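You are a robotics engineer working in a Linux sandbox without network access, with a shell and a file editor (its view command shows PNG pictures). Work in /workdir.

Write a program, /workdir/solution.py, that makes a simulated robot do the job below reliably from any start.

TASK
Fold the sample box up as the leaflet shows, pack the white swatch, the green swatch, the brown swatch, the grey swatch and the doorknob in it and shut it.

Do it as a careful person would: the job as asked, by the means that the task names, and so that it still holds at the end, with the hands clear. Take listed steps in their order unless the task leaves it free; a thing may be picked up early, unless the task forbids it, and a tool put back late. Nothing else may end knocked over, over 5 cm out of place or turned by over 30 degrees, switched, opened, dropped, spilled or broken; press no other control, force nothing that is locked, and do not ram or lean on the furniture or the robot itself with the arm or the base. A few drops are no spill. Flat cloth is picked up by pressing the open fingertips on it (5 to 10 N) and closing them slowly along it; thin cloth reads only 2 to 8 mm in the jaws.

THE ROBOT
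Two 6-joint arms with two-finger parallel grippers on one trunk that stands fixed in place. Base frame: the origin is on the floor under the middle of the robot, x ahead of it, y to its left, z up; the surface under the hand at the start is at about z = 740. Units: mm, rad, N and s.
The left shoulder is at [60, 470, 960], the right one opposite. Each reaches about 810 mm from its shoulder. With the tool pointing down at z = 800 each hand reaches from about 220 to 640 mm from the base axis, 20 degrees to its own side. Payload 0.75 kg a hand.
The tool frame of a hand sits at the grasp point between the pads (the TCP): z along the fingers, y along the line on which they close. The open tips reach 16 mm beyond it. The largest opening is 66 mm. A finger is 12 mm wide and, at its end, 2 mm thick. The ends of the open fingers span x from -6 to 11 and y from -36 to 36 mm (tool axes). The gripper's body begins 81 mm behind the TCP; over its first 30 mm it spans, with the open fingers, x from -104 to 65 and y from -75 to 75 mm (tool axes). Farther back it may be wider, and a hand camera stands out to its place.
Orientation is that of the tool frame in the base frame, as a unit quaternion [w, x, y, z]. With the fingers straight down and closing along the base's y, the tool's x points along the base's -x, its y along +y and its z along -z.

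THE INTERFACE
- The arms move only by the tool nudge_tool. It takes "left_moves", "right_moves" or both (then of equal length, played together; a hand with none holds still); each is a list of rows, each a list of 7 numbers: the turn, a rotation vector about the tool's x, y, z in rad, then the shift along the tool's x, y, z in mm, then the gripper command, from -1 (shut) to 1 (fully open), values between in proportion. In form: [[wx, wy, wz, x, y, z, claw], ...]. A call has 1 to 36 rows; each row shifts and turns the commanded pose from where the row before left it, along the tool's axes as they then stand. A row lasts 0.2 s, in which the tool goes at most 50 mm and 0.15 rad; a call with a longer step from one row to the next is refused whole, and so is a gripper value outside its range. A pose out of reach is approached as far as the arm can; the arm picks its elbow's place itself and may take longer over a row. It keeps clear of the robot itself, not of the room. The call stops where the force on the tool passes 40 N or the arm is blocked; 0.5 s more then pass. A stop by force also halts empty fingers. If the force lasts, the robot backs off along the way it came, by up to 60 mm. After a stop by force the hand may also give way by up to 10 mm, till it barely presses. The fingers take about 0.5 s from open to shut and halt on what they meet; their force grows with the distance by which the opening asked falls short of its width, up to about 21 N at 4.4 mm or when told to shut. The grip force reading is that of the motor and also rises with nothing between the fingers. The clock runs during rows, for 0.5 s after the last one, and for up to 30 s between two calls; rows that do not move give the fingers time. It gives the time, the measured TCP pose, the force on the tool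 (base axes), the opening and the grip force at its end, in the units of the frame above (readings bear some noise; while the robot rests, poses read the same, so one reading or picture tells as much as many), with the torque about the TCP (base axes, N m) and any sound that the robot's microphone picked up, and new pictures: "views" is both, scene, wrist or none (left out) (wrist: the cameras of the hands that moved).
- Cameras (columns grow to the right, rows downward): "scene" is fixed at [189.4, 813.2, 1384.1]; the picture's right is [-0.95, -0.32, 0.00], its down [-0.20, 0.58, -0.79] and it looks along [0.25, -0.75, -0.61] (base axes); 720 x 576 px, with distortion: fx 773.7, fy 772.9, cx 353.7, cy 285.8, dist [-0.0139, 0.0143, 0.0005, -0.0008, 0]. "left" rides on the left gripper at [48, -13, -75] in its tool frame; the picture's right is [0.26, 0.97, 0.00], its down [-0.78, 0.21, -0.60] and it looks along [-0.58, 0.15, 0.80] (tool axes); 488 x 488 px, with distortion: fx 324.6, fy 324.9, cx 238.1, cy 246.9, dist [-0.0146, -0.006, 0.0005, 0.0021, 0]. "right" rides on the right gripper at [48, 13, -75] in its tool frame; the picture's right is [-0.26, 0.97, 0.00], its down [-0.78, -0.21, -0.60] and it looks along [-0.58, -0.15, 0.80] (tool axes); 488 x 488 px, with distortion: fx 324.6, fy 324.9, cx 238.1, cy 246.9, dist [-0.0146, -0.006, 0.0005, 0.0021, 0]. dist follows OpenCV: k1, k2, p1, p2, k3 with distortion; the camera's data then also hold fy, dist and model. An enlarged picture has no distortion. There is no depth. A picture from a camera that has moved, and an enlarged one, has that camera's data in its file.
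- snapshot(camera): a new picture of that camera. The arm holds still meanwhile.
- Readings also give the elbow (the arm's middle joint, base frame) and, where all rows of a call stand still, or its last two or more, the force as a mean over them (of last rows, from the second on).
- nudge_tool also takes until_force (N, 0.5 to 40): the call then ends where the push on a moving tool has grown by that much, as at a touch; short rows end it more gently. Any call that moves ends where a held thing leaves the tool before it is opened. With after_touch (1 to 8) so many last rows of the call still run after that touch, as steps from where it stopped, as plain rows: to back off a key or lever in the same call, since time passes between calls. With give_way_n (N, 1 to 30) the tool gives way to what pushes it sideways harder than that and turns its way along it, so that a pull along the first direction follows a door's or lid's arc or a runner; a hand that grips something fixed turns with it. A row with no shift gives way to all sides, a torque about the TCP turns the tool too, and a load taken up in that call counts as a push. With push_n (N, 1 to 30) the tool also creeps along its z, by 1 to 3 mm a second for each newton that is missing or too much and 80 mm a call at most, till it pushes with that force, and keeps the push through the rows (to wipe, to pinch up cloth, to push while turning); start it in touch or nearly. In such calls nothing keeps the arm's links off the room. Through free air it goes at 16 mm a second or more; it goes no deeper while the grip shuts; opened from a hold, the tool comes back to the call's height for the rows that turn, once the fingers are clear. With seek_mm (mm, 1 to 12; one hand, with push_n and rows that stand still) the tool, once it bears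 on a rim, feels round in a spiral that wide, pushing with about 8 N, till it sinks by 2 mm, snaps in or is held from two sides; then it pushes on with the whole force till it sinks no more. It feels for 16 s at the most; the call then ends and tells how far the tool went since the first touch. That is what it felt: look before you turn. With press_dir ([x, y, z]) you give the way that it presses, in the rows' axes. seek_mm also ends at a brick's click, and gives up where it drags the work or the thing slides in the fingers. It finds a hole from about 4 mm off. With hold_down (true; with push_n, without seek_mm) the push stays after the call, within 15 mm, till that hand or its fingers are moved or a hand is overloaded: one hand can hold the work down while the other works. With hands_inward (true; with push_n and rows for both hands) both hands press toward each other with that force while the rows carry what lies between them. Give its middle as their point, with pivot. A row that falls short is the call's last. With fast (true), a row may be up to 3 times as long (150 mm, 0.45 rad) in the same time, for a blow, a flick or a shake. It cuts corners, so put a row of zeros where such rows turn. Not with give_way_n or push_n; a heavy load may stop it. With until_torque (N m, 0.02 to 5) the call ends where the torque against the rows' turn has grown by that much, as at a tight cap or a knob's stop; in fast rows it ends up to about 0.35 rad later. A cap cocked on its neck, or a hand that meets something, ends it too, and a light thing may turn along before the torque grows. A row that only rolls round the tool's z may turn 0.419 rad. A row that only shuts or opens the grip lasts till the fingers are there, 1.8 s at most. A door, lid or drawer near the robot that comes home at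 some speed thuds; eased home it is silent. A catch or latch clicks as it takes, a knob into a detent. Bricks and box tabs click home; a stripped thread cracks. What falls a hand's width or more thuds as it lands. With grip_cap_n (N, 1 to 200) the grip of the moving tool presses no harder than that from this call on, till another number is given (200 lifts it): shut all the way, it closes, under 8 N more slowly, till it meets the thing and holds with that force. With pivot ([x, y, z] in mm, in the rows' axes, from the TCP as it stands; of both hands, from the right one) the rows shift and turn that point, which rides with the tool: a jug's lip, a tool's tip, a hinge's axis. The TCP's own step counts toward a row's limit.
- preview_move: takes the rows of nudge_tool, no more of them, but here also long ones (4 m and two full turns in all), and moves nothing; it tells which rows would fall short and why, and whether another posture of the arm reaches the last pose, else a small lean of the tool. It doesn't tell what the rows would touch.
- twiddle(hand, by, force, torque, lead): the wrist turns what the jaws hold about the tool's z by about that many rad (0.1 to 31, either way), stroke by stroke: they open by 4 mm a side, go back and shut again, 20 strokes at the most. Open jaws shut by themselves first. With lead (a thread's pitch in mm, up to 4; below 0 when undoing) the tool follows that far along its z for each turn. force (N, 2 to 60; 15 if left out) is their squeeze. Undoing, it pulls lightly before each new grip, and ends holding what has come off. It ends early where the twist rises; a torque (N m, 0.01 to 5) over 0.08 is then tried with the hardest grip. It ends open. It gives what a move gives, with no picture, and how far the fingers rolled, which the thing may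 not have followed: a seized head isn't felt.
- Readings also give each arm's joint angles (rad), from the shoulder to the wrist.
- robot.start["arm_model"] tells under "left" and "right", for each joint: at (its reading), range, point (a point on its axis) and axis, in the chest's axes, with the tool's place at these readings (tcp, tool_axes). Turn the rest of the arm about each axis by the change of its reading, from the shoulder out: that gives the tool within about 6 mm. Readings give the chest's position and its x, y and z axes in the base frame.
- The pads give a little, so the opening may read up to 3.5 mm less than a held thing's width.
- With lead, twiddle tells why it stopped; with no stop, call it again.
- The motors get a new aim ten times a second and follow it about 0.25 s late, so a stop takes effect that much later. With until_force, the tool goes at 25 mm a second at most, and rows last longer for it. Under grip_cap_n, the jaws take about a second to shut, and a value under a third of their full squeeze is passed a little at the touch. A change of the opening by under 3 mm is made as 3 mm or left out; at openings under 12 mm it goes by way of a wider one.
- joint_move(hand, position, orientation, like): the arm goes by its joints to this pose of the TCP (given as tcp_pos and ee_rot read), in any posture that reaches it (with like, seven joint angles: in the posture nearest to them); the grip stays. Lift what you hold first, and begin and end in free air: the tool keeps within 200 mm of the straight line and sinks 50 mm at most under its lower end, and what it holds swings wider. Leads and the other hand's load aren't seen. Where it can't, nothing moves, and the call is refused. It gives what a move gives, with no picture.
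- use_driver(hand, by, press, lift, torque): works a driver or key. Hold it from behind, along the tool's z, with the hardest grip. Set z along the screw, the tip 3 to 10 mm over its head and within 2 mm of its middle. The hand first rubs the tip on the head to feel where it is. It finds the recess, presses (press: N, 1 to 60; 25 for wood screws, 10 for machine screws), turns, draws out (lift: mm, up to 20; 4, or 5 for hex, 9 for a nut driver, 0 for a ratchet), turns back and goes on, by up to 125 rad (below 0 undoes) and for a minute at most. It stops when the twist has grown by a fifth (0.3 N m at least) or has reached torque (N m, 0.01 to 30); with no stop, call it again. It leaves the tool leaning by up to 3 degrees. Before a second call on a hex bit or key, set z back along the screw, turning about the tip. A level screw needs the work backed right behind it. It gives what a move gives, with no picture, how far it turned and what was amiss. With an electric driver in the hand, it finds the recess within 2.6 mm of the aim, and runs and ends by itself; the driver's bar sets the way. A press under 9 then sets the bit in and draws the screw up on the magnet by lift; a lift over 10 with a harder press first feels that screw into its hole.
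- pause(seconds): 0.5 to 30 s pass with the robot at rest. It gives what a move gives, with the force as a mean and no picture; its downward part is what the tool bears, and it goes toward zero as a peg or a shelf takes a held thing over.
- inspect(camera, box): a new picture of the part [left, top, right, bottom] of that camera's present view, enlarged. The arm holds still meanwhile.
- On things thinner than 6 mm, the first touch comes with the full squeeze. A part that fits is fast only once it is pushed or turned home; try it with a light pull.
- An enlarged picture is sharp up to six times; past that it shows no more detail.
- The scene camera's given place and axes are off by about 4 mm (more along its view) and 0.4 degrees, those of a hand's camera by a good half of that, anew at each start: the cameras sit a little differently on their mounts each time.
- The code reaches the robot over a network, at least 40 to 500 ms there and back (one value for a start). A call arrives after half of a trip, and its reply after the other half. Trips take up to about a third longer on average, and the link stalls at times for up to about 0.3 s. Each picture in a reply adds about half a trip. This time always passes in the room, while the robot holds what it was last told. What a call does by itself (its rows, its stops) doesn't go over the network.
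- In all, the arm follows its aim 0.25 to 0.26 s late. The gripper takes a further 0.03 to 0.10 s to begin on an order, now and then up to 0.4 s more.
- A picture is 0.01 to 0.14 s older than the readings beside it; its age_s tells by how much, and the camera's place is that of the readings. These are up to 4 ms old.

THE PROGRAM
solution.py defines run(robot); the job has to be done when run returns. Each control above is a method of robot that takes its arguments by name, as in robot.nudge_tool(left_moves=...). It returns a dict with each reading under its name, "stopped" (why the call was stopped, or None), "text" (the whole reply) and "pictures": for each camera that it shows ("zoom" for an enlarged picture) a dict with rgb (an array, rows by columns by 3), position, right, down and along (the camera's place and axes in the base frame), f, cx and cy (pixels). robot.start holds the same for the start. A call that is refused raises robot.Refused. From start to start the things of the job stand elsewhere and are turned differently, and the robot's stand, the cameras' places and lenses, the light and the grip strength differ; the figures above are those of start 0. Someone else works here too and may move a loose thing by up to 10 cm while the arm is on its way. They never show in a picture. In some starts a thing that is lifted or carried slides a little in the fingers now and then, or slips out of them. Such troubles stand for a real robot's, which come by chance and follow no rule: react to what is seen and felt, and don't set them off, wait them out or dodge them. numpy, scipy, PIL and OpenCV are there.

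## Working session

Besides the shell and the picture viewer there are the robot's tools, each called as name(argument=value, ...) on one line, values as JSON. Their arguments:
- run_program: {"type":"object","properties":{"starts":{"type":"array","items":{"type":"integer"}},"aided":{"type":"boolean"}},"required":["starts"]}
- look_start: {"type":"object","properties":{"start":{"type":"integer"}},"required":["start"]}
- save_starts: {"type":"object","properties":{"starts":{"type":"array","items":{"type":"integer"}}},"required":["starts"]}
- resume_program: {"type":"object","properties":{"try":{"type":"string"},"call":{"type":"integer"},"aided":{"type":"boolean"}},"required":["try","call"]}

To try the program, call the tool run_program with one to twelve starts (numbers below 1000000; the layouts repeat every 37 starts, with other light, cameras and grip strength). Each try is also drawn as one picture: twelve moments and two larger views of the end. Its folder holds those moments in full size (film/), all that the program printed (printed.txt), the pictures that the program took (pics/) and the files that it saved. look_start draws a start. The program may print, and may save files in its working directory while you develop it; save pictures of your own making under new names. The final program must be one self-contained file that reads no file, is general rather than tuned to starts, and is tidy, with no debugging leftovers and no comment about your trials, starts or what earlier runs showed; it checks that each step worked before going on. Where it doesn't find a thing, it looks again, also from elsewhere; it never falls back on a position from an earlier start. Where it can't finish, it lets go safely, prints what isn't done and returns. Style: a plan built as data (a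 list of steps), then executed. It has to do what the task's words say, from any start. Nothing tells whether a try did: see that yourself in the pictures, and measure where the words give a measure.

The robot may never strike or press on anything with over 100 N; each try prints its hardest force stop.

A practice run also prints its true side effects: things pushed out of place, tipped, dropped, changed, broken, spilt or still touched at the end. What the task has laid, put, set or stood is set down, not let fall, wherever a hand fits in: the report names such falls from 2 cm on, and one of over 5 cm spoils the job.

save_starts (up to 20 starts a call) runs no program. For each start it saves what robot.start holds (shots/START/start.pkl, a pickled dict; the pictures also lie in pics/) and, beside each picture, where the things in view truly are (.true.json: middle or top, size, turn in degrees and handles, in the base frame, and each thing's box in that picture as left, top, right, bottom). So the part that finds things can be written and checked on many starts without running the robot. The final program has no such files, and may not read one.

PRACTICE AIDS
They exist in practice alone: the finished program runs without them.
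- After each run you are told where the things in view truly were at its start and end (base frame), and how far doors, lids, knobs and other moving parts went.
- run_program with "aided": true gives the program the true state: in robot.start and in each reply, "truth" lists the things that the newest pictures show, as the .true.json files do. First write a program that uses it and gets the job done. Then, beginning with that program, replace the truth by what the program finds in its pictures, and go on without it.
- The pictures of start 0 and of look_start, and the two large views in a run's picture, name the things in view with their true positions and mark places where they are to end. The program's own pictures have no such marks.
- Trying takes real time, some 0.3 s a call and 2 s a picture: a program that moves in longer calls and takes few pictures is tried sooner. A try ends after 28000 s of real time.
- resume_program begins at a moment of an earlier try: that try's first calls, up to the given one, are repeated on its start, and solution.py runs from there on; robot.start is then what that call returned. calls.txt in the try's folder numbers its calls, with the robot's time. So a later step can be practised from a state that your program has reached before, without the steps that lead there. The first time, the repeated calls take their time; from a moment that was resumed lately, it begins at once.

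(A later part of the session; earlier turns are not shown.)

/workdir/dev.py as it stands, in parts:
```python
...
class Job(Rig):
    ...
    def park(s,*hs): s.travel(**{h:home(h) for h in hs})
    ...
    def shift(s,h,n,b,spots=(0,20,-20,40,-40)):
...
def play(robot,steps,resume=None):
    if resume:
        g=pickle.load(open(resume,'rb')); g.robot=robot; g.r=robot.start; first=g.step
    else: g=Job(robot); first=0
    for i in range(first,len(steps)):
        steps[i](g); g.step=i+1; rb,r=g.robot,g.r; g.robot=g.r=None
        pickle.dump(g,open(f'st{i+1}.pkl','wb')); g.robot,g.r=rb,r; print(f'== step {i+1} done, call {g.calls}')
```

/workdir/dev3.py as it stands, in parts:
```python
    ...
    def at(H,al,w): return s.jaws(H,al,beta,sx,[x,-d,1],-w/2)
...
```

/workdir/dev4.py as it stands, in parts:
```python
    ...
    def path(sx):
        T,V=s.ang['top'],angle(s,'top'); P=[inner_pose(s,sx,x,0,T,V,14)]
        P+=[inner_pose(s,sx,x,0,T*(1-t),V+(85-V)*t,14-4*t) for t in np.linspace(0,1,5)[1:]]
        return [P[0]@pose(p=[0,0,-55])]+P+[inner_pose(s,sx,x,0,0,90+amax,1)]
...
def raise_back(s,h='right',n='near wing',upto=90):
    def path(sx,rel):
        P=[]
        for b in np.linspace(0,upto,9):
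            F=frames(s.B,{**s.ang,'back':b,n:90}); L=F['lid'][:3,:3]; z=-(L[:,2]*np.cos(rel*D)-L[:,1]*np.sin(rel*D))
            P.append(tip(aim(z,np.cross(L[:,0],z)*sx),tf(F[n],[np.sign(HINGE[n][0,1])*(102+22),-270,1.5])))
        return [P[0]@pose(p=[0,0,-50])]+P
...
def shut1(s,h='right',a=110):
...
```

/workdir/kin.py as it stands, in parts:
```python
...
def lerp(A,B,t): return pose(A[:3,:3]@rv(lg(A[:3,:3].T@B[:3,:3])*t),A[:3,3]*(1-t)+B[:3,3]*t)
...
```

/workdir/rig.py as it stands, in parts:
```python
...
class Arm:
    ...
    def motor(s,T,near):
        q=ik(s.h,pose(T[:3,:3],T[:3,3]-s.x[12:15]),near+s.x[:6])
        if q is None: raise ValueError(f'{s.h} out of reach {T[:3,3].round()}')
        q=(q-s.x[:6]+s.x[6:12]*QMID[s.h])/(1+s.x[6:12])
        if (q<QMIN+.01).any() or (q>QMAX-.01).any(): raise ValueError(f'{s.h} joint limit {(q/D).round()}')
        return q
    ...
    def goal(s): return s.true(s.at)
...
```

resume_program(try="046_start0", call=366, aided=true)

```text
start 0: the program crashed; ended at 921 s after 11 calls; force stops 0; side effects: none; picture: runs/047_start0/film.png
truly, at the start (base frame, mm): sample box middle [403.0, 48.0, 741.0], turned 162.0 degrees; white swatch middle [587.0, 275.0, 749.0], turned 50.0 degrees; sample box inside top [402.0, 47.0, 743.0], turned 162.0 degrees; green swatch middle [374.0, 354.0, 749.0], turned -99.0 degrees; brown swatch middle [550.0, 411.0, 749.0], turned 48.0 degrees; grey swatch middle [320.0, -428.0, 749.0], turned -66.0 degrees; doorknob middle [465.0, -490.0, 751.0], turned -36.0 degrees; sample box back wall middle [367.0, -63.0, 741.0], turned to -0.0 degrees (shut 90.0, open 0.0); sample box right front ear middle [313.0, 200.0, 741.0], turned to -0.0 degrees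 (shut 90.0, open 0.0); sample box lid middle [333.0, -170.0, 741.0], turned to 0.0 degrees (shut 90.0, open 0.0); sample box right side middle [277.0, 89.0, 741.0], turned to 0.0 degrees (shut 90.0, open 0.0); sample box right back ear middle [241.0, -23.0, 741.0], turned to 0.0 degrees (shut 90.0, open 0.0); sample box right lid wing middle [216.0, -136.0, 741.0], turned to 0.0 degrees (shut 90.0, open 0.0); sample box front wall middle [439.0, 160.0, 741.0], turned to -0.0 degrees (shut 90.0, open 0.0); sample box wall top middle [447.0, 187.0, 741.0], turned to -0.0 degrees (shut 90.0, open 0.0); sample box inner wall middle [456.0, 214.0, 741.0], turned to -0.0 degrees (shut 90.0, open 0.0)
truly, at the end (base frame, mm): sample box middle [416.0, 47.0, 742.0], turned 177.0 degrees; white swatch middle [587.0, 275.0, 749.0], turned 50.0 degrees; green swatch middle [374.0, 354.0, 749.0], turned -99.0 degrees; brown swatch middle [550.0, 411.0, 749.0], turned 48.0 degrees; grey swatch middle [320.0, -428.0, 749.0], turned -66.0 degrees; sample box lid flap middle [401.0, -266.0, 763.0], turned to 96.8 degrees (shut 90.0, open 0.0); sample box lid middle [405.0, -182.0, 741.0], turned to 0.0 degrees (shut 90.0, open 0.0); sample box right lid wing middle [303.0, -180.0, 761.0], turned to 91.4 degrees (shut 90.0, open 0.0); sample box left lid wing middle [507.0, -190.0, 761.0], turned to 88.1 degrees (shut 90.0, open 0.0); sample box back wall middle [410.0, -70.0, 742.0], turned to -0.0 degrees (shut 90.0, open 0.0); sample box right back ear middle [332.0, -44.0, 767.0], turned to 74.9 degrees (shut 90.0, open 0.0); sample box left back ear middle [490.0, -53.0, 767.0], turned to 74.0 degrees (shut 90.0, open 0.0); sample box wall top middle [420.0, 136.0, 793.0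], turned to 89.6 degrees (shut 90.0, open 0.0); sample box front wall middle [420.0, 139.0, 767.0], turned to 89.4 degrees (shut 90.0, open 0.0); sample box inner wall middle [420.0, 132.0, 768.0], turned to 89.6 degrees (shut 90.0, open 0.0); sample box right side middle [309.0, 52.0, 767.0], turned to 89.2 degrees (shut 90.0, open 0.0)
truly, parts that move: sample box back wall turns from 90 (shut) to 0 (open) degrees: -0 at the start, -0.5 to -0 on the way, -0 at the end; sample box right front ear turns from 90 (shut) to 0 (open) degrees: -0 at the start, -0 to -0 on the way, -0 at the end; sample box lid turns from 90 (shut) to 0 (open) degrees: 0 at the start, 0 to 0.2 on the way, 0 at the end; sample box right side turns from 90 (shut) to 0 (open) degrees: 0 at the start, 0 to 89.2 on the way, 89.2 at the end; sample box right back ear turns from 90 (shut) to 0 (open) degrees: 0 at the start, 0 to 75 on the way, 74.9 at the end; sample box right lid wing turns from 90 (shut) to 0 (open) degrees: 0 at the start, 0 to 157 on the way, 91.4 at the end; sample box front wall turns from 90 (shut) to 0 (open) degrees: -0 at the start, -0 to 89.4 on the way, 89.4 at the end; sample box wall top turns from 90 (shut) to 0 (open) degrees: -0 at the start, -0 to 89.6 on the way, 89.6 at the end
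crease tuck (16, -8, 146, 99) (0, 0, 1) reach 396 back 0.0
  172 d36: shut w52/52 up w8/6 al45 tip[-35.2   2.1] f[11. 27.] g13 th 164 set 97 [3. 1.] 
done box[416, 47, 742] y-3 t0 LF=97 nW=91 fW=88 nBE=75 fBE=74 T=90 F=89 I=90 nS=89
== step 21 done, call 377
Traceback (most recent call last):
  File "solution.py", line 4, in run
    play(robot,[0]*20+[
    ~~~~^^^^^^^^^^^^^^^
  File "/workdir/dev.py", line 152, in play
    steps[i](g); g.step=i+1; rb,r=g.robot,g.r; g.robot=g.r=None
    ~~~~~~~~^^^
  File "/workdir/dev4.py", line 47, in raise_back
    _,m,A,k=s.best(h,[(abs(rel-55)*.1,path(sx,rel),(sx,rel)) for sx in(1,-1) for rel in (45,55,60)],None,20); print('raise',m,k)
            ~~~~~~^^^^^^^^^^^^^^^^^^^^^^^^^^^^^^^^^^^^^^^^^^^^^^^^^^^^^^^^^^^^^^^^^^^^^^^^^^^^^^^^^^^^^^^^^^
  File "/workdir/dev.py", line 38, in best
    if not out: raise RuntimeError(h+' cannot reach')
                ^^^^^^^^^^^^^^^^^^^^^^^^^^^^^^^^^^^^^
RuntimeError: right cannot reach
```

```bash
cd /workdir; cat > solution.py <<'E'
import sys; sys.path.insert(0,'/workdir')
from dev4 import *
def run(robot):
    play(robot,[0]*21+[
      lambda g:(g.park('right'),g.shift('left','near side',np.array([400,-5,0])),raise_back(g)),shut1
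      ],'/workdir/runs/047_start0/st21.pkl')
E
cat > dry.py <<'E'
"""dry run of a step on a pickled Job with a perfect fake robot (reach check)"""
from dev4 import *
def dry(pk,box=None,ang={}):
    g=pickle.load(open(pk,'rb'))
    if box is not None: g.boxes[-1]=np.array(box,float)
    g.ang.update(ang); g.r={'left_width':66,'right_width':66,'stopped':None}
    def move(step=30,views=None,hold=1,free=False,opt={},**paths):
        for h,p in paths.items():
            a=g.arm[h]
            for w in (p if isinstance(p,list) else [p]):
                T=w.T if isinstance(w,W) else w
                if T is not None:
                    A=a.goal()
                    for t in np.linspace(0,1,6)[1:]: a.at=a.motor(lerp(A,T,t),a.at)
                    a.q=a.at.copy()
    g.move=move; g.sync=lambda:None; g.rep=lambda *a,**k:None; g.take=lambda r:None
    class R:
        def pause(s,**k): pass
    g.robot=R(); return g
E
python3 -c "
from dry import *
g=dry('runs/047_start0/st21.pkl',[400,-5,0]); g.park('right','left'); raise_back(g); g.ang['back']=53; shut1(g)"
```

```text
raise (1, 29, 60, 99) (-1, 55)
hold left (21, 34, 34, 9) [30.  40.   4.9]
shut (12, 52, 60, 99) -1
holder (30, 64, 48, 99)
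```

```bash
cd /workdir && wc -l *.py && cat solution.py
```

```text
   51 boxm.py
   19 cal1.py
   21 cal2.py
   21 cal3.py
   12 cal4.py
   17 cal5.py
  153 dev.py
  161 dev2.py
  140 dev3.py
   68 dev4.py
   19 dry.py
   20 fr.py
   18 fr2.py
    8 fr3.py
   23 fr4.py
   39 fr5.py
   17 fv.py
   19 geo.py
   51 kin.py
    8 lay.py
   14 mont.py
    8 plat.py
    9 rect.py
  152 rig.py
   18 rig0.py
    6 solution.py
   10 t1.py
   15 top.py
   43 vis.py
 1160 total
import sys; sys.path.insert(0,'/workdir')
from dev4 import *
def run(robot):
    play(robot,[0]*21+[
      lambda g:(g.park('right'),g.shift('left','near side',np.array([400,-5,0])),raise_back(g)),shut1
      ],'/workdir/runs/047_start0/st21.pkl')
```

```bash
cd /workdir && cat rig.py kin.py boxm.py
```

```text
from vis import *
from scipy.optimize import least_squares
D=np.pi/180
QMID={h:np.array([-.9*SIGN[h][0]*-1*-1,.4,1.6,0,1.1,0]) for h in SIGN}
QMID={'left':np.array([-.9,.4,1.6,0,1.1,0]),'right':np.array([.9,.4,1.6,0,1.1,0])}
SIG=np.r_[np.array([2,1.2,1.2,4,2,4])*D,[.004]*6,[1.]*3,[.2*D]*3,[1.3]*3]
LOCAL=np.array([.09,.09,.14,.18,.16,.2])*D
def small(x): return pose(rv(x[:3]),x[3:6])
def delta(T): return np.r_[lg(T[:3,:3]),T[:3,3]]
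def flat(b): return pose(rz(b[2]),[b[0],b[1],TABLE])
def servo(h,q):
    T,p,a=chain(h,q); u=unit(p[2]-p[1]); f=unit(p[3]-p[2]); n=np.cross(a[1],u); fx=np.cross(a[4],f); z,x=T[:3,2],T[:3,0]
    t=lambda v,j:v[0]*a[j][1]-v[1]*a[j][0]
    sag=np.array([0,t(-1.155*u-.294*n-.413*f-.076*fx-.2*z-.037*x,1),t(-.255*f+.216*fx-.071*z+.196*x,2),t(-.424*z+.06*x,3),t(-.084*z-.039*x,4),t(-.257*x,5)])
    return sag*D,np.array([0,1.188*(t(.5*u+.3*f,1)-.6),0,0,0,0])*D
KP=np.array([110,280,300,80,80,20.])*1000
class W:
    def __init__(s,T,grip=None,force=(0,0,0),step=None,rows=1): s.T,s.grip,s.force,s.step,s.rows=T,grip,np.array(force,float),step,rows
class Arm:
    def __init__(s,h,r):
        s.h=h; s.x=np.zeros(21); s.grip=1.; s.play=np.array([.29,.79,.46,.14,.11,.31])*D; s.bias=np.zeros(6)
        s.P=np.diag(np.r_[[3.]*3,[.4*D]*3,np.array([.05,.08,.06,.04,.03,.06])*D,LOCAL]**2)
        s.q=joints(r,h); s.cmd=fk(h,s.q+servo(h,s.q)[0]); s.want=s.q.copy(); s.at=s.q.copy(); s.force=np.zeros(3); s.lead=np.zeros(6); s.sent=s.q.copy(); s.mount=inv(read(r,h))@campose(r['pictures'][h])
    def learn(s,before,free):
        keep=np.exp(-np.linalg.norm(s.q-before)/.7); F=np.r_[np.ones(12),[keep]*6]
        s.bias*=keep; s.P=s.P*np.outer(F,F)+np.diag(np.r_[np.array([.3]*3+[.04*D]*3)**2*(1-keep),np.zeros(6),LOCAL**2*(1-keep**2)])
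        ok=(np.abs(s.lead)>.99)&((s.q-before)*s.lead>.25*D)
        if not free or not ok.any(): return
        c=np.array([380,0,850.]); sag,extra=servo(s.h,s.q); X=np.block([[np.eye(3),-np.cross(np.eye(3),s.cmd[:3,3]-c).T*-1],[np.zeros((3,3)),np.eye(3)]])
        X[:3,3:]=np.cross(np.eye(3),s.cmd[:3,3]-c).T
        H=np.c_[-np.linalg.pinv(jac(s.h,s.q)*np.r_[1,1,1,200,200,200][:,None],1e-2)@(X*np.r_[1,1,1,200,200,200][:,None]),np.diag(s.lead),np.eye(6)][ok]
        e=(s.sent-s.q-sag-(s.play+extra)*s.lead-s.bias)[ok]
        K=s.P@H.T@np.linalg.inv(H@s.P@H.T+np.eye(ok.sum())*(.08*D)**2); d=K@e; s.P=s.P-K@H@s.P
        s.cmd=pose(rv(d[3:6]),c+d[:3]-rv(d[3:6])@c)@s.cmd; s.play=s.play+d[6:12]; s.bias=s.bias+d[12:]
    def true(s,q=None,x=None):
        q=s.q if q is None else q; x=s.x if x is None else x
        T=fk(s.h,q+x[:6]+x[6:12]*(q-QMID[s.h])); T[:3,3]+=x[12:15]; return T
    def cam(s,q=None,x=None):
        return s.true(q,x)@s.mount@small((s.x if x is None else x)[15:])
    def motor(s,T,near):
        q=ik(s.h,pose(T[:3,:3],T[:3,3]-s.x[12:15]),near+s.x[:6])
        if q is None: raise ValueError(f'{s.h} out of reach {T[:3,3].round()}')
        q=(q-s.x[:6]+s.x[6:12]*QMID[s.h])/(1+s.x[6:12])
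        if (q<QMIN+.01).any() or (q>QMAX-.01).any(): raise ValueError(f'{s.h} joint limit {(q/D).round()}')
        return q
    def aimed(s): return s.true(s.want)
    def goal(s): return s.true(s.at)
    def row(s,q,g,force):
        s.at=q; s.force=force; J=jac(s.h,q); q=q+(J[:3].T@force+J[3:].T@np.cross(fk(s.h,q)[:3,2]*15.5,force))/KP
        s.lead=np.clip(s.lead+(q-s.want)/(.04*D),-1,1); s.want=q; s.grip=g; sag,extra=servo(s.h,q)
        s.sent=q+sag+(s.play+extra)*s.lead*np.interp(np.linalg.norm(force),[5,18],[1,.5])+s.bias
        T=fk(s.h,s.sent); d=delta(inv(s.cmd)@T); s.cmd=T
        return [*map(float,d),float(g)]
def split(x):
    m=int(max(np.linalg.norm(x[:3])/.145,np.linalg.norm(x[3:6])/48))+1; P=[lerp(np.eye(4),small(np.array(x[:6])),t) for t in np.arange(m+1)/m]
    return [[*map(float,delta(inv(A)@B)),x[6]] for A,B in zip(P,P[1:])]
class Rig:
    def __init__(s,robot):
        s.robot=robot; s.r=robot.start; s.arm={h:Arm(h,s.r) for h in SIGN}; s.obs=[]; s.boxes=[]; s.fixed=[]
    def take(s,r):
        s.r=r
        for h,a in s.arm.items():
            if h+'_tcp_pos' in r:
                q=joints(r,h); T=read(r,h); J=jac(h,q); e=np.r_[T[:3,3]-fk(h,q)[:3,3],lg(T[:3,:3]@fk(h,q)[:3,:3].T)]
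                W=np.diag([1/.08]*3+[1/.0012]*3); A=np.vstack([W@J,np.eye(6)/.0012])
                a.q=q+np.linalg.lstsq(A,np.r_[W@e,np.zeros(6)],rcond=None)[0]
        return r
    def move(s,step=30,views=None,hold=1,free=False,opt={},**paths):
        paths={h:[w if isinstance(w,W) else W(w) for w in (p if isinstance(p,list) else [p])] for h,p in paths.items()}
        seq={h:[] for h in paths}; last={h:W(s.arm[h].goal(),s.arm[h].grip,s.arm[h].force) for h in paths}
        for k in range(max(map(len,paths.values()))):
            nxt={}; n=1
            for h,p in paths.items():
                w=p[min(k,len(p)-1)]; nxt[h]=W(last[h].T if w.T is None else w.T,last[h].grip if w.grip is None else w.grip,w.force); st=w.step or step
                d=delta(inv(last[h].T)@nxt[h].T); n=max(n,w.rows,int(np.ceil(max(np.linalg.norm(d[3:])/st,np.linalg.norm(d[:3])/min(.115,st*.01)))))
            for h in paths:
                A,B=last[h],nxt[h]
                seq[h]+=[W(lerp(A.T,B.T,t),A.grip+(B.grip-A.grip)*t,A.force+(B.force-A.force)*t) for t in np.arange(1,n+1)/n]
            last=nxt
        rows={}
        for h in paths:
            a=s.arm[h]; rows[h]=[]; q=a.at
            for w in seq[h]+seq[h][-1:]*hold: q=a.motor(w.T,q); rows[h].append((q,w.grip,w.force))
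        n=len(rows[h]); before={h:s.arm[h].q.copy() for h in paths}
        for h in paths:
            a=s.arm[h]; e=a.want-a.q; a.lead=np.clip(a.lead+np.where(np.abs(e)>.1*D,e,0)/(.04*D),-1,1)
        k=0
        while k<n:
            out={h:[] for h in paths}; idx=[]
            while k<n and len(idx)<=33:
                R={h:s.arm[h].row(*rows[h][k]) for h in paths}
                m=max(int(max(np.linalg.norm(x[:3])/.145,np.linalg.norm(x[3:6])/48))+1 for x in R.values()); idx+=[k]*m; k+=1
                for h,x in R.items():
                    P=[lerp(np.eye(4),small(np.array(x[:6])),t) for t in np.arange(m+1)/m]; out[h]+=[[*map(float,delta(inv(A)@B)),x[6]] for A,B in zip(P,P[1:])]
            still={h:a.q.copy() for h,a in s.arm.items() if h not in paths}
            r=s.take(s.robot.nudge_tool(**{h+'_moves':out[h] for h in paths},**({'views':views} if views and k>=n else {}),**opt))
            if r['stopped']:
                print('STOP',r['stopped'][:60]); k=min(idx[min(int(r['stopped'].split('row ')[1].split()[0]),len(idx))-1],n-1)
                for h,a in s.arm.items():
                    sag,extra=servo(h,a.q); play=np.abs(a.play+extra)
                    a.cmd=fk(h,still[h] if h in still else np.clip(rows[h][max(k-1,0)][0],a.q+sag-play,a.q+sag+play)); a.want=a.q.copy(); a.lead[:]=0
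                    a.P[:6,:6]+=np.diag([4.]*3+[.6*D]*3)**2
                    if h in still: s.take(s.robot.nudge_tool(**{h+'_moves':split(a.row(a.at,a.grip,a.force))}))
                    else: a.at=a.q.copy(); a.force=np.zeros(3)
                if 'left the tool' not in r['stopped']: s.r=r; return r
        for h in paths:
            if np.linalg.norm((s.arm[h].goal()-s.arm[h].true())[:3,3])>20: raise RuntimeError('short: %s %s'%(h,(s.arm[h].goal()-s.arm[h].true())[:3,3]))
            s.arm[h].learn(before[h],free)
        return r
    def press(s,h,force,**kw):
        a=s.arm[h]; a.at=a.q.copy(); return s.move(**{h:W(None,None,force,rows=3)},**kw)
    def observe(s,h,p,k=-1,wide=False):
        a=s.arm[h]; f=fit_cam(p,a.cam(),flat(s.boxes[k]))
        if f is None or f['rms']>.5 or f['n']<40: print('bad view',h,f and (f['n'],f['rms'])); return None
        cov=np.linalg.inv(f['H']/.6**2+np.diag([1/.05**2]*3+[1/15.**2]*3))+np.diag([(.05*D)**2]*3+[.3**2]*3)
        s.obs.append((h,a.q.copy(),k%len(s.boxes),inv(flat(s.boxes[k]))@f['C'],np.linalg.cholesky(np.linalg.inv(cov)).T))
        s.solve(); return f
    def relocate(s,h,p):
        s.boxes.append(s.boxes[-1].copy()); return s.observe(h,p)
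    def solve(s):
        def res(x):
            X={'left':x[:21],'right':x[21:42]}; B=x[42:].reshape(-1,3)
            return np.concatenate([W@delta(inv(flat(B[k])@Z)@s.arm[h].cam(q,X[h])) for h,q,k,Z,W in s.obs]+[x[:21]/SIG,x[21:42]/SIG]+[(B[k]-b)/sg for k,(b,sg) in enumerate(s.fixed)])
        r=least_squares(res,np.r_[s.arm['left'].x,s.arm['right'].x,np.ravel(s.boxes)],method='lm',x_scale=np.r_[SIG,SIG,[1,1,.01]*len(s.boxes)],xtol=1e-4,ftol=1e-4)
        s.arm['left'].x=r.x[:21]; s.arm['right'].x=r.x[21:42]; s.boxes=list(r.x[42:].reshape(-1,3)); s.cost=2*r.cost
def truth_box(tr):
    T={t['name']:t for t in tr}; b=T['sample box']; a=(b['yaw']%360-180)*D
    if 'sample box inner wall' in T and 'sample box lid' in T and abs(T['sample box back wall']['now'])<2 and abs(T['sample box front wall']['now'])<2:
        d=np.array(T['sample box inner wall']['centre'])-np.array(T['sample box lid']['centre']); a=np.arctan2(d[1],d[0])-np.pi/2
    return np.array([*b['centre'][:2],a])
SHORT={'right side':'nS','left side':'fS','right front ear':'nFE','left front ear':'fFE','right back ear':'nBE','left back ear':'fBE','front wall':'F','wall top':'T','inner wall':'I','back wall':'B','lid':'L','right lid wing':'nW','left lid wing':'fW','lid flap':'LF'}
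def brief(r):
    o=[]
    for t in r.get('truth',[]):
        n=t['name']
        if n=='sample box': o.insert(0,'box%s y%.0f t%s'%([int(v) for v in t['centre']],t['yaw']%360-180,t['tilt']))
        elif 'now' in t and abs(t['now'])>.4: o.append('%s=%.0f'%(SHORT.get(n[11:],n),t['now']))
    return ' '.join(o)
DOWN=np.array([0,0,-1.])
def home(h): return pose(aim(DOWN,[-1,0,0]),[300,330 if h=='left' else -330,980])
def calibrate(g):
    b=truth_box(g.robot.start['truth']); g.boxes=[b]; g.fixed=[(b,np.array([.5,.5,.2*D]))]; B=flat(b)
    g.move(left=home('left'),right=home('right'),step=36,free=True)
    for h,sg,v0 in (('left',1,60),('right',-1,-170)):
        for p,look in [((-90,sg*130,230),(0,0,0)),((-120,sg*10,180),(0,0,0)),((0,sg*130,170),(-20,sg*10,0)),((-70,sg*80,130),(-50,sg*20,0))]:
            p=tf(B,np.add(p,[0,v0,0])); look=tf(B,np.add(look,[0,v0,0])); rad=unit((p-SHOULDER[h])*[1,1,0])
            T=pose(aim(DOWN+.2*rad,p-look),p)
            r=g.move(step=36,views='wrist',free=True,**{h:T}); g.observe(h,r['pictures'][h])
        g.move(step=36,free=True,**{h:home(h)})
    for h,a in g.arm.items(): print(h,(a.x[:6]/D).round(1),a.x[18:].round(1),(a.play/D).round(2))
    print('cost',round(g.cost,1))
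def tip(R,p,off=(0,0,15.5)): return pose(R,np.asarray(p,float)-R@np.asarray(off,float))
import numpy as np, cv2
from scipy.spatial.transform import Rotation as Rot
TABLE=740.
SHOULDER={'left':np.array([60.,470,960]),'right':np.array([60.,-470,960])}
SIGN={'left':np.array([-1,1,1,-1,1,-1.]),'right':np.ones(6)}
UP,FORE,HAND,BEND=305.86,300.,199.74,0.196
QMIN=np.array([-3.054,-1.815,0.035,-3.054,-1.8326,-3.054]); QMAX=np.array([3.054,1.2217,3.1067,3.054,2.199,3.054])
def rz(a): c,s=np.cos(a),np.sin(a); return np.array([[c,-s,0],[s,c,0],[0,0,1.]])
def ry(a): c,s=np.cos(a),np.sin(a); return np.array([[c,0,s],[0,1.,0],[-s,0,c]])
def rx(a): c,s=np.cos(a),np.sin(a); return np.array([[1.,0,0],[0,c,-s],[0,s,c]])
def rv(w): return cv2.Rodrigues(np.asarray(w,float))[0]
def lg(R): return Rot.from_matrix(R).as_rotvec()
def unit(v): v=np.asarray(v,float); return v/np.linalg.norm(v)
def pose(R=np.eye(3),p=(0,0,0)):
    T=np.eye(4); T[:3,:3]=R; T[:3,3]=p; return T
def inv(T): return pose(T[:3,:3].T,-T[:3,:3].T@T[:3,3])
def tf(T,P): return np.asarray(P,float)@T[:3,:3].T+T[:3,3]
def chain(h,q):
    A=rz(q[0]); e=SHOULDER[h]+A@ry(q[1]+BEND)[:,2]*UP
    B=A@ry(q[1]+q[2]); w=e+B[:,2]*FORE
    C=B@rz(q[3]); R=C@ry(q[4])@rz(q[5])
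    pts=np.array([SHOULDER[h],SHOULDER[h],e,w,w,w]); ax=np.array([[0,0,1.],A[:,1],A[:,1],B[:,2],C[:,1],R[:,2]])
    return pose(R,w+R[:,2]*HAND),pts,ax
def fk(h,q): return chain(h,q)[0]
def jac(h,q):
    T,p,a=chain(h,q); return np.vstack([np.cross(a,T[:3,3]-p).T,a.T])
def ik(h,T,near=None):
    R=T[:3,:3]; w=T[:3,3]-R[:,2]*HAND-SHOULDER[h]
    a=np.arctan2(w[1],w[0]); r=np.hypot(w[0],w[1]); d=np.hypot(r,w[2])
    if d>UP+FORE-0.5: return None
    el=np.arctan2(r,w[2])
    t1=el-np.arccos((UP**2+d*d-FORE**2)/(2*UP*d)); t2=el+np.arccos((FORE**2+d*d-UP**2)/(2*FORE*d))
    M=(rz(a)@ry(t2)).T@R
    q5=np.arccos(np.clip(M[2,2],-1,1)); q4=np.arctan2(M[1,2],M[0,2]); q6=np.arctan2(M[2,1],-M[2,0])
    wr=lambda x:(x+np.pi)%(2*np.pi)-np.pi
    c=[np.array([a,t1-BEND,t2-t1+BEND,q4,q5,q6]),np.array([a,t1-BEND,t2-t1+BEND,wr(q4+np.pi),-q5,wr(q6+np.pi)])]
    if near is None: return c[0]
    return min(c,key=lambda q:np.abs(q-near).sum())
def joints(r,h): return np.delete(np.array(r[h+'_joint angles']),2)*SIGN[h]
def read(r,h):
    w,x,y,z=r[h+'_ee_rot']; return pose(Rot.from_quat([x,y,z,w]).as_matrix(),r[h+'_tcp_pos'])
def lerp(A,B,t): return pose(A[:3,:3]@rv(lg(A[:3,:3].T@B[:3,:3])*t),A[:3,3]*(1-t)+B[:3,3]*t)
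def aim(z,x):
    z=unit(z); x=unit(np.asarray(x,float)-z*np.dot(x,z)); return np.column_stack([x,np.cross(z,x),z])
def campose(p): return pose(np.column_stack([p['right'],p['down'],p['along']]),p['position'])
def project(p,C,P):
    X=tf(inv(C),P); z=np.maximum(X[...,2],1e-3); x=X[...,0]/z; y=X[...,1]/z
    if 'dist' in p:
        k1,k2,p1,p2,_=p['dist']; r=np.minimum(x*x+y*y,3); g=1+k1*r+k2*r*r
        x,y=x*g+2*p1*x*y+p2*(r+2*x*x),y*g+p1*(r+2*y*y)+2*p2*x*y
    return np.stack([x*p['f']+p['cx'],y*p.get('fy',p['f'])+p['cy']],-1)
from rig import *
def _m(poly,su,sv=1): return np.array(poly,float)*[su,sv]
def _sym(half): h=np.array(half,float); return np.vstack([h,h[::-1]*[-1,1]])
# name: parent, outward direction, hinge offset along it, outline in the flat blank
PANELS={'floor':(None,None,0,_sym([(106.5,91.5),(106.5,-91.5)])),
 'front':('floor',(0,1),91.5,_sym([(107.5,142.7),(107.5,91.5)])),
 'top':('front',(0,1),142.7,_sym([(103.8,149.5),(103.8,142.7)])),
 'inner':('top',(0,1),149.5,_sym([(42,199.6),(44,202.7),(74,202.7),(76,199.6),(100.8,199.6),(103.5,149.5)])),
 'back':('floor',(0,-1),91.5,_sym([(107.5,-91.5),(107.5,-142.6)])),
 'lid':('back',(0,-1),142.6,_sym([(102,-142.6),(102,-315.3)])),
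 'tuck':('lid',(0,-1),315.3,_sym([(96,-315.3),(85,-358)]))}
for n,su in (('near',-1),('far',1)):
    PANELS[n+' side']=('floor',(su,0),106.5,_m([(106.5,88.2),(157.5,88.2),(157.5,-88.2),(106.5,-88.2)],su))
    PANELS[n+' front ear']=(n+' side',(0,1),88.2,_m([(109.7,88.2),(109.7,149.3),(145.6,149.3),(155.5,129.5),(155.5,88.2)],su))
    PANELS[n+' back ear']=(n+' side',(0,-1),88.2,_m([(109.7,-88.2),(109.7,-147),(146,-147),(155.5,-127),(155.5,-88.2)],su))
    PANELS[n+' wing']=('lid',(su,0),102,_m([(102,-147),(110,-149.5),(122.7,-158.3),(135.3,-176.2),(144.5,-195),(144.5,-293),(102,-308)],su))
def hinge(n):
    """x along the crease, y out along the flat flap, z the inner face's normal"""
    _,d,o,_=PANELS[n]; y=np.array([*d,0.]); return pose(np.column_stack([np.cross(y,[0,0,1]),y,[0,0,1]]),y*o+[0,0,1.5])
HINGE={n:hinge(n) for n in PANELS if n!='floor'}
def frames(B,ang):
    F={'floor':B}
    for n,H in HINGE.items(): F[n]=F[PANELS[n][0]]@H@pose(rx(ang.get(n,0)*D))@inv(H)
    return F
TRUE={'right side':'near side','left side':'far side','right front ear':'near front ear','left front ear':'far front ear','right back ear':'near back ear','left back ear':'far back ear','front wall':'front','wall top':'top','inner wall':'inner','back wall':'back','lid':'lid','right lid wing':'near wing','left lid wing':'far wing','lid flap':'tuck'}
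def truth(tr):
    T={t['name']:t for t in tr}; b=T['sample box']; a=(b['yaw']%360-180)*D; c=np.array(b['centre'][:2],float); ang={}; best=60
    for k,n in TRUE.items():
        t=T.get('sample box '+k)
        if t:
            ang[n]=t['now']; d=np.array(t['centre'][:2])-c
            if n in('front','top','inner','back','lid','tuck') and np.hypot(*d)>best:
                best=np.hypot(*d); e=(np.arctan2(d[1],d[0])-np.pi/2-a+np.pi/2)%np.pi-np.pi/2; a2=a+np.clip(e,-.5*D,.5*D)
    return np.array([*c,a2 if best>60 else a]),ang
def balls(h,T,q,w=66):
    L=[(x,s*(w/2+y),z,r) for s in(-1,1) for x,y,z,r in[(0,2,11,5),(0,6,-3,8),(-1,11,-20,13),(-3,15,-42,19),(-4,14,-62,20)]]
    L+=[(0,y,-87,22) for y in(-55,-20,20,55)]+[(0,0,-120,36),(0,0,-160,36),(0,0,-200,42),(54,-13*SIGN[h][0]*-1,-85,16),(30,0,-100,15),(-60,0,-115,28),(-95,0,-117,28)]
    L=np.array(L,float); p=chain(h,q)[1]
    arm=[np.r_[p[3]+(p[2]-p[3])*t,r] for t,r in((.2,48),(.4,48),(.6,35),(.8,35),(1,45))]
    return np.vstack([np.c_[tf(T,L[:,:3]),L[:,3]],arm])
def gap(A,B): return (np.linalg.norm(A[:,None,:3]-B[None,:,:3],axis=2)-A[:,None,3]-B[None,:,3]).min()
def room(A,easel=600):
    x,z,r=A[:,0],A[:,2],A[:,3]; big=r>10
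    return min((np.hypot(np.maximum(x-180,0),np.maximum(z-833,0))-r).min(),(z-TABLE-r)[big].min()+8,(easel+(z-TABLE)*.3-x-r).min()+15)

def _cloud(poly):
    lo,hi=poly.min(0),poly.max(0); g=np.stack(np.meshgrid(*[np.linspace(a+.5,b-.5,int((b-a)/12)+2) for a,b in zip(lo,hi)]),-1).reshape(-1,2)
    g=g[[cv2.pointPolygonTest(poly.astype('f4'),tuple(map(float,p)),True)>-2 for p in g]]; return np.c_[g,np.full(len(g),1.5)]
CLOUD={n:_cloud(p[3]) for n,p in PANELS.items()}
def cloud(B,ang,skip=()):
    F=frames(B,ang); P=np.vstack([tf(F[n],c) for n,c in CLOUD.items() if n not in skip]); P=P[P[:,2]>TABLE+10]; return np.c_[P,np.full(len(P),1.5)]
```

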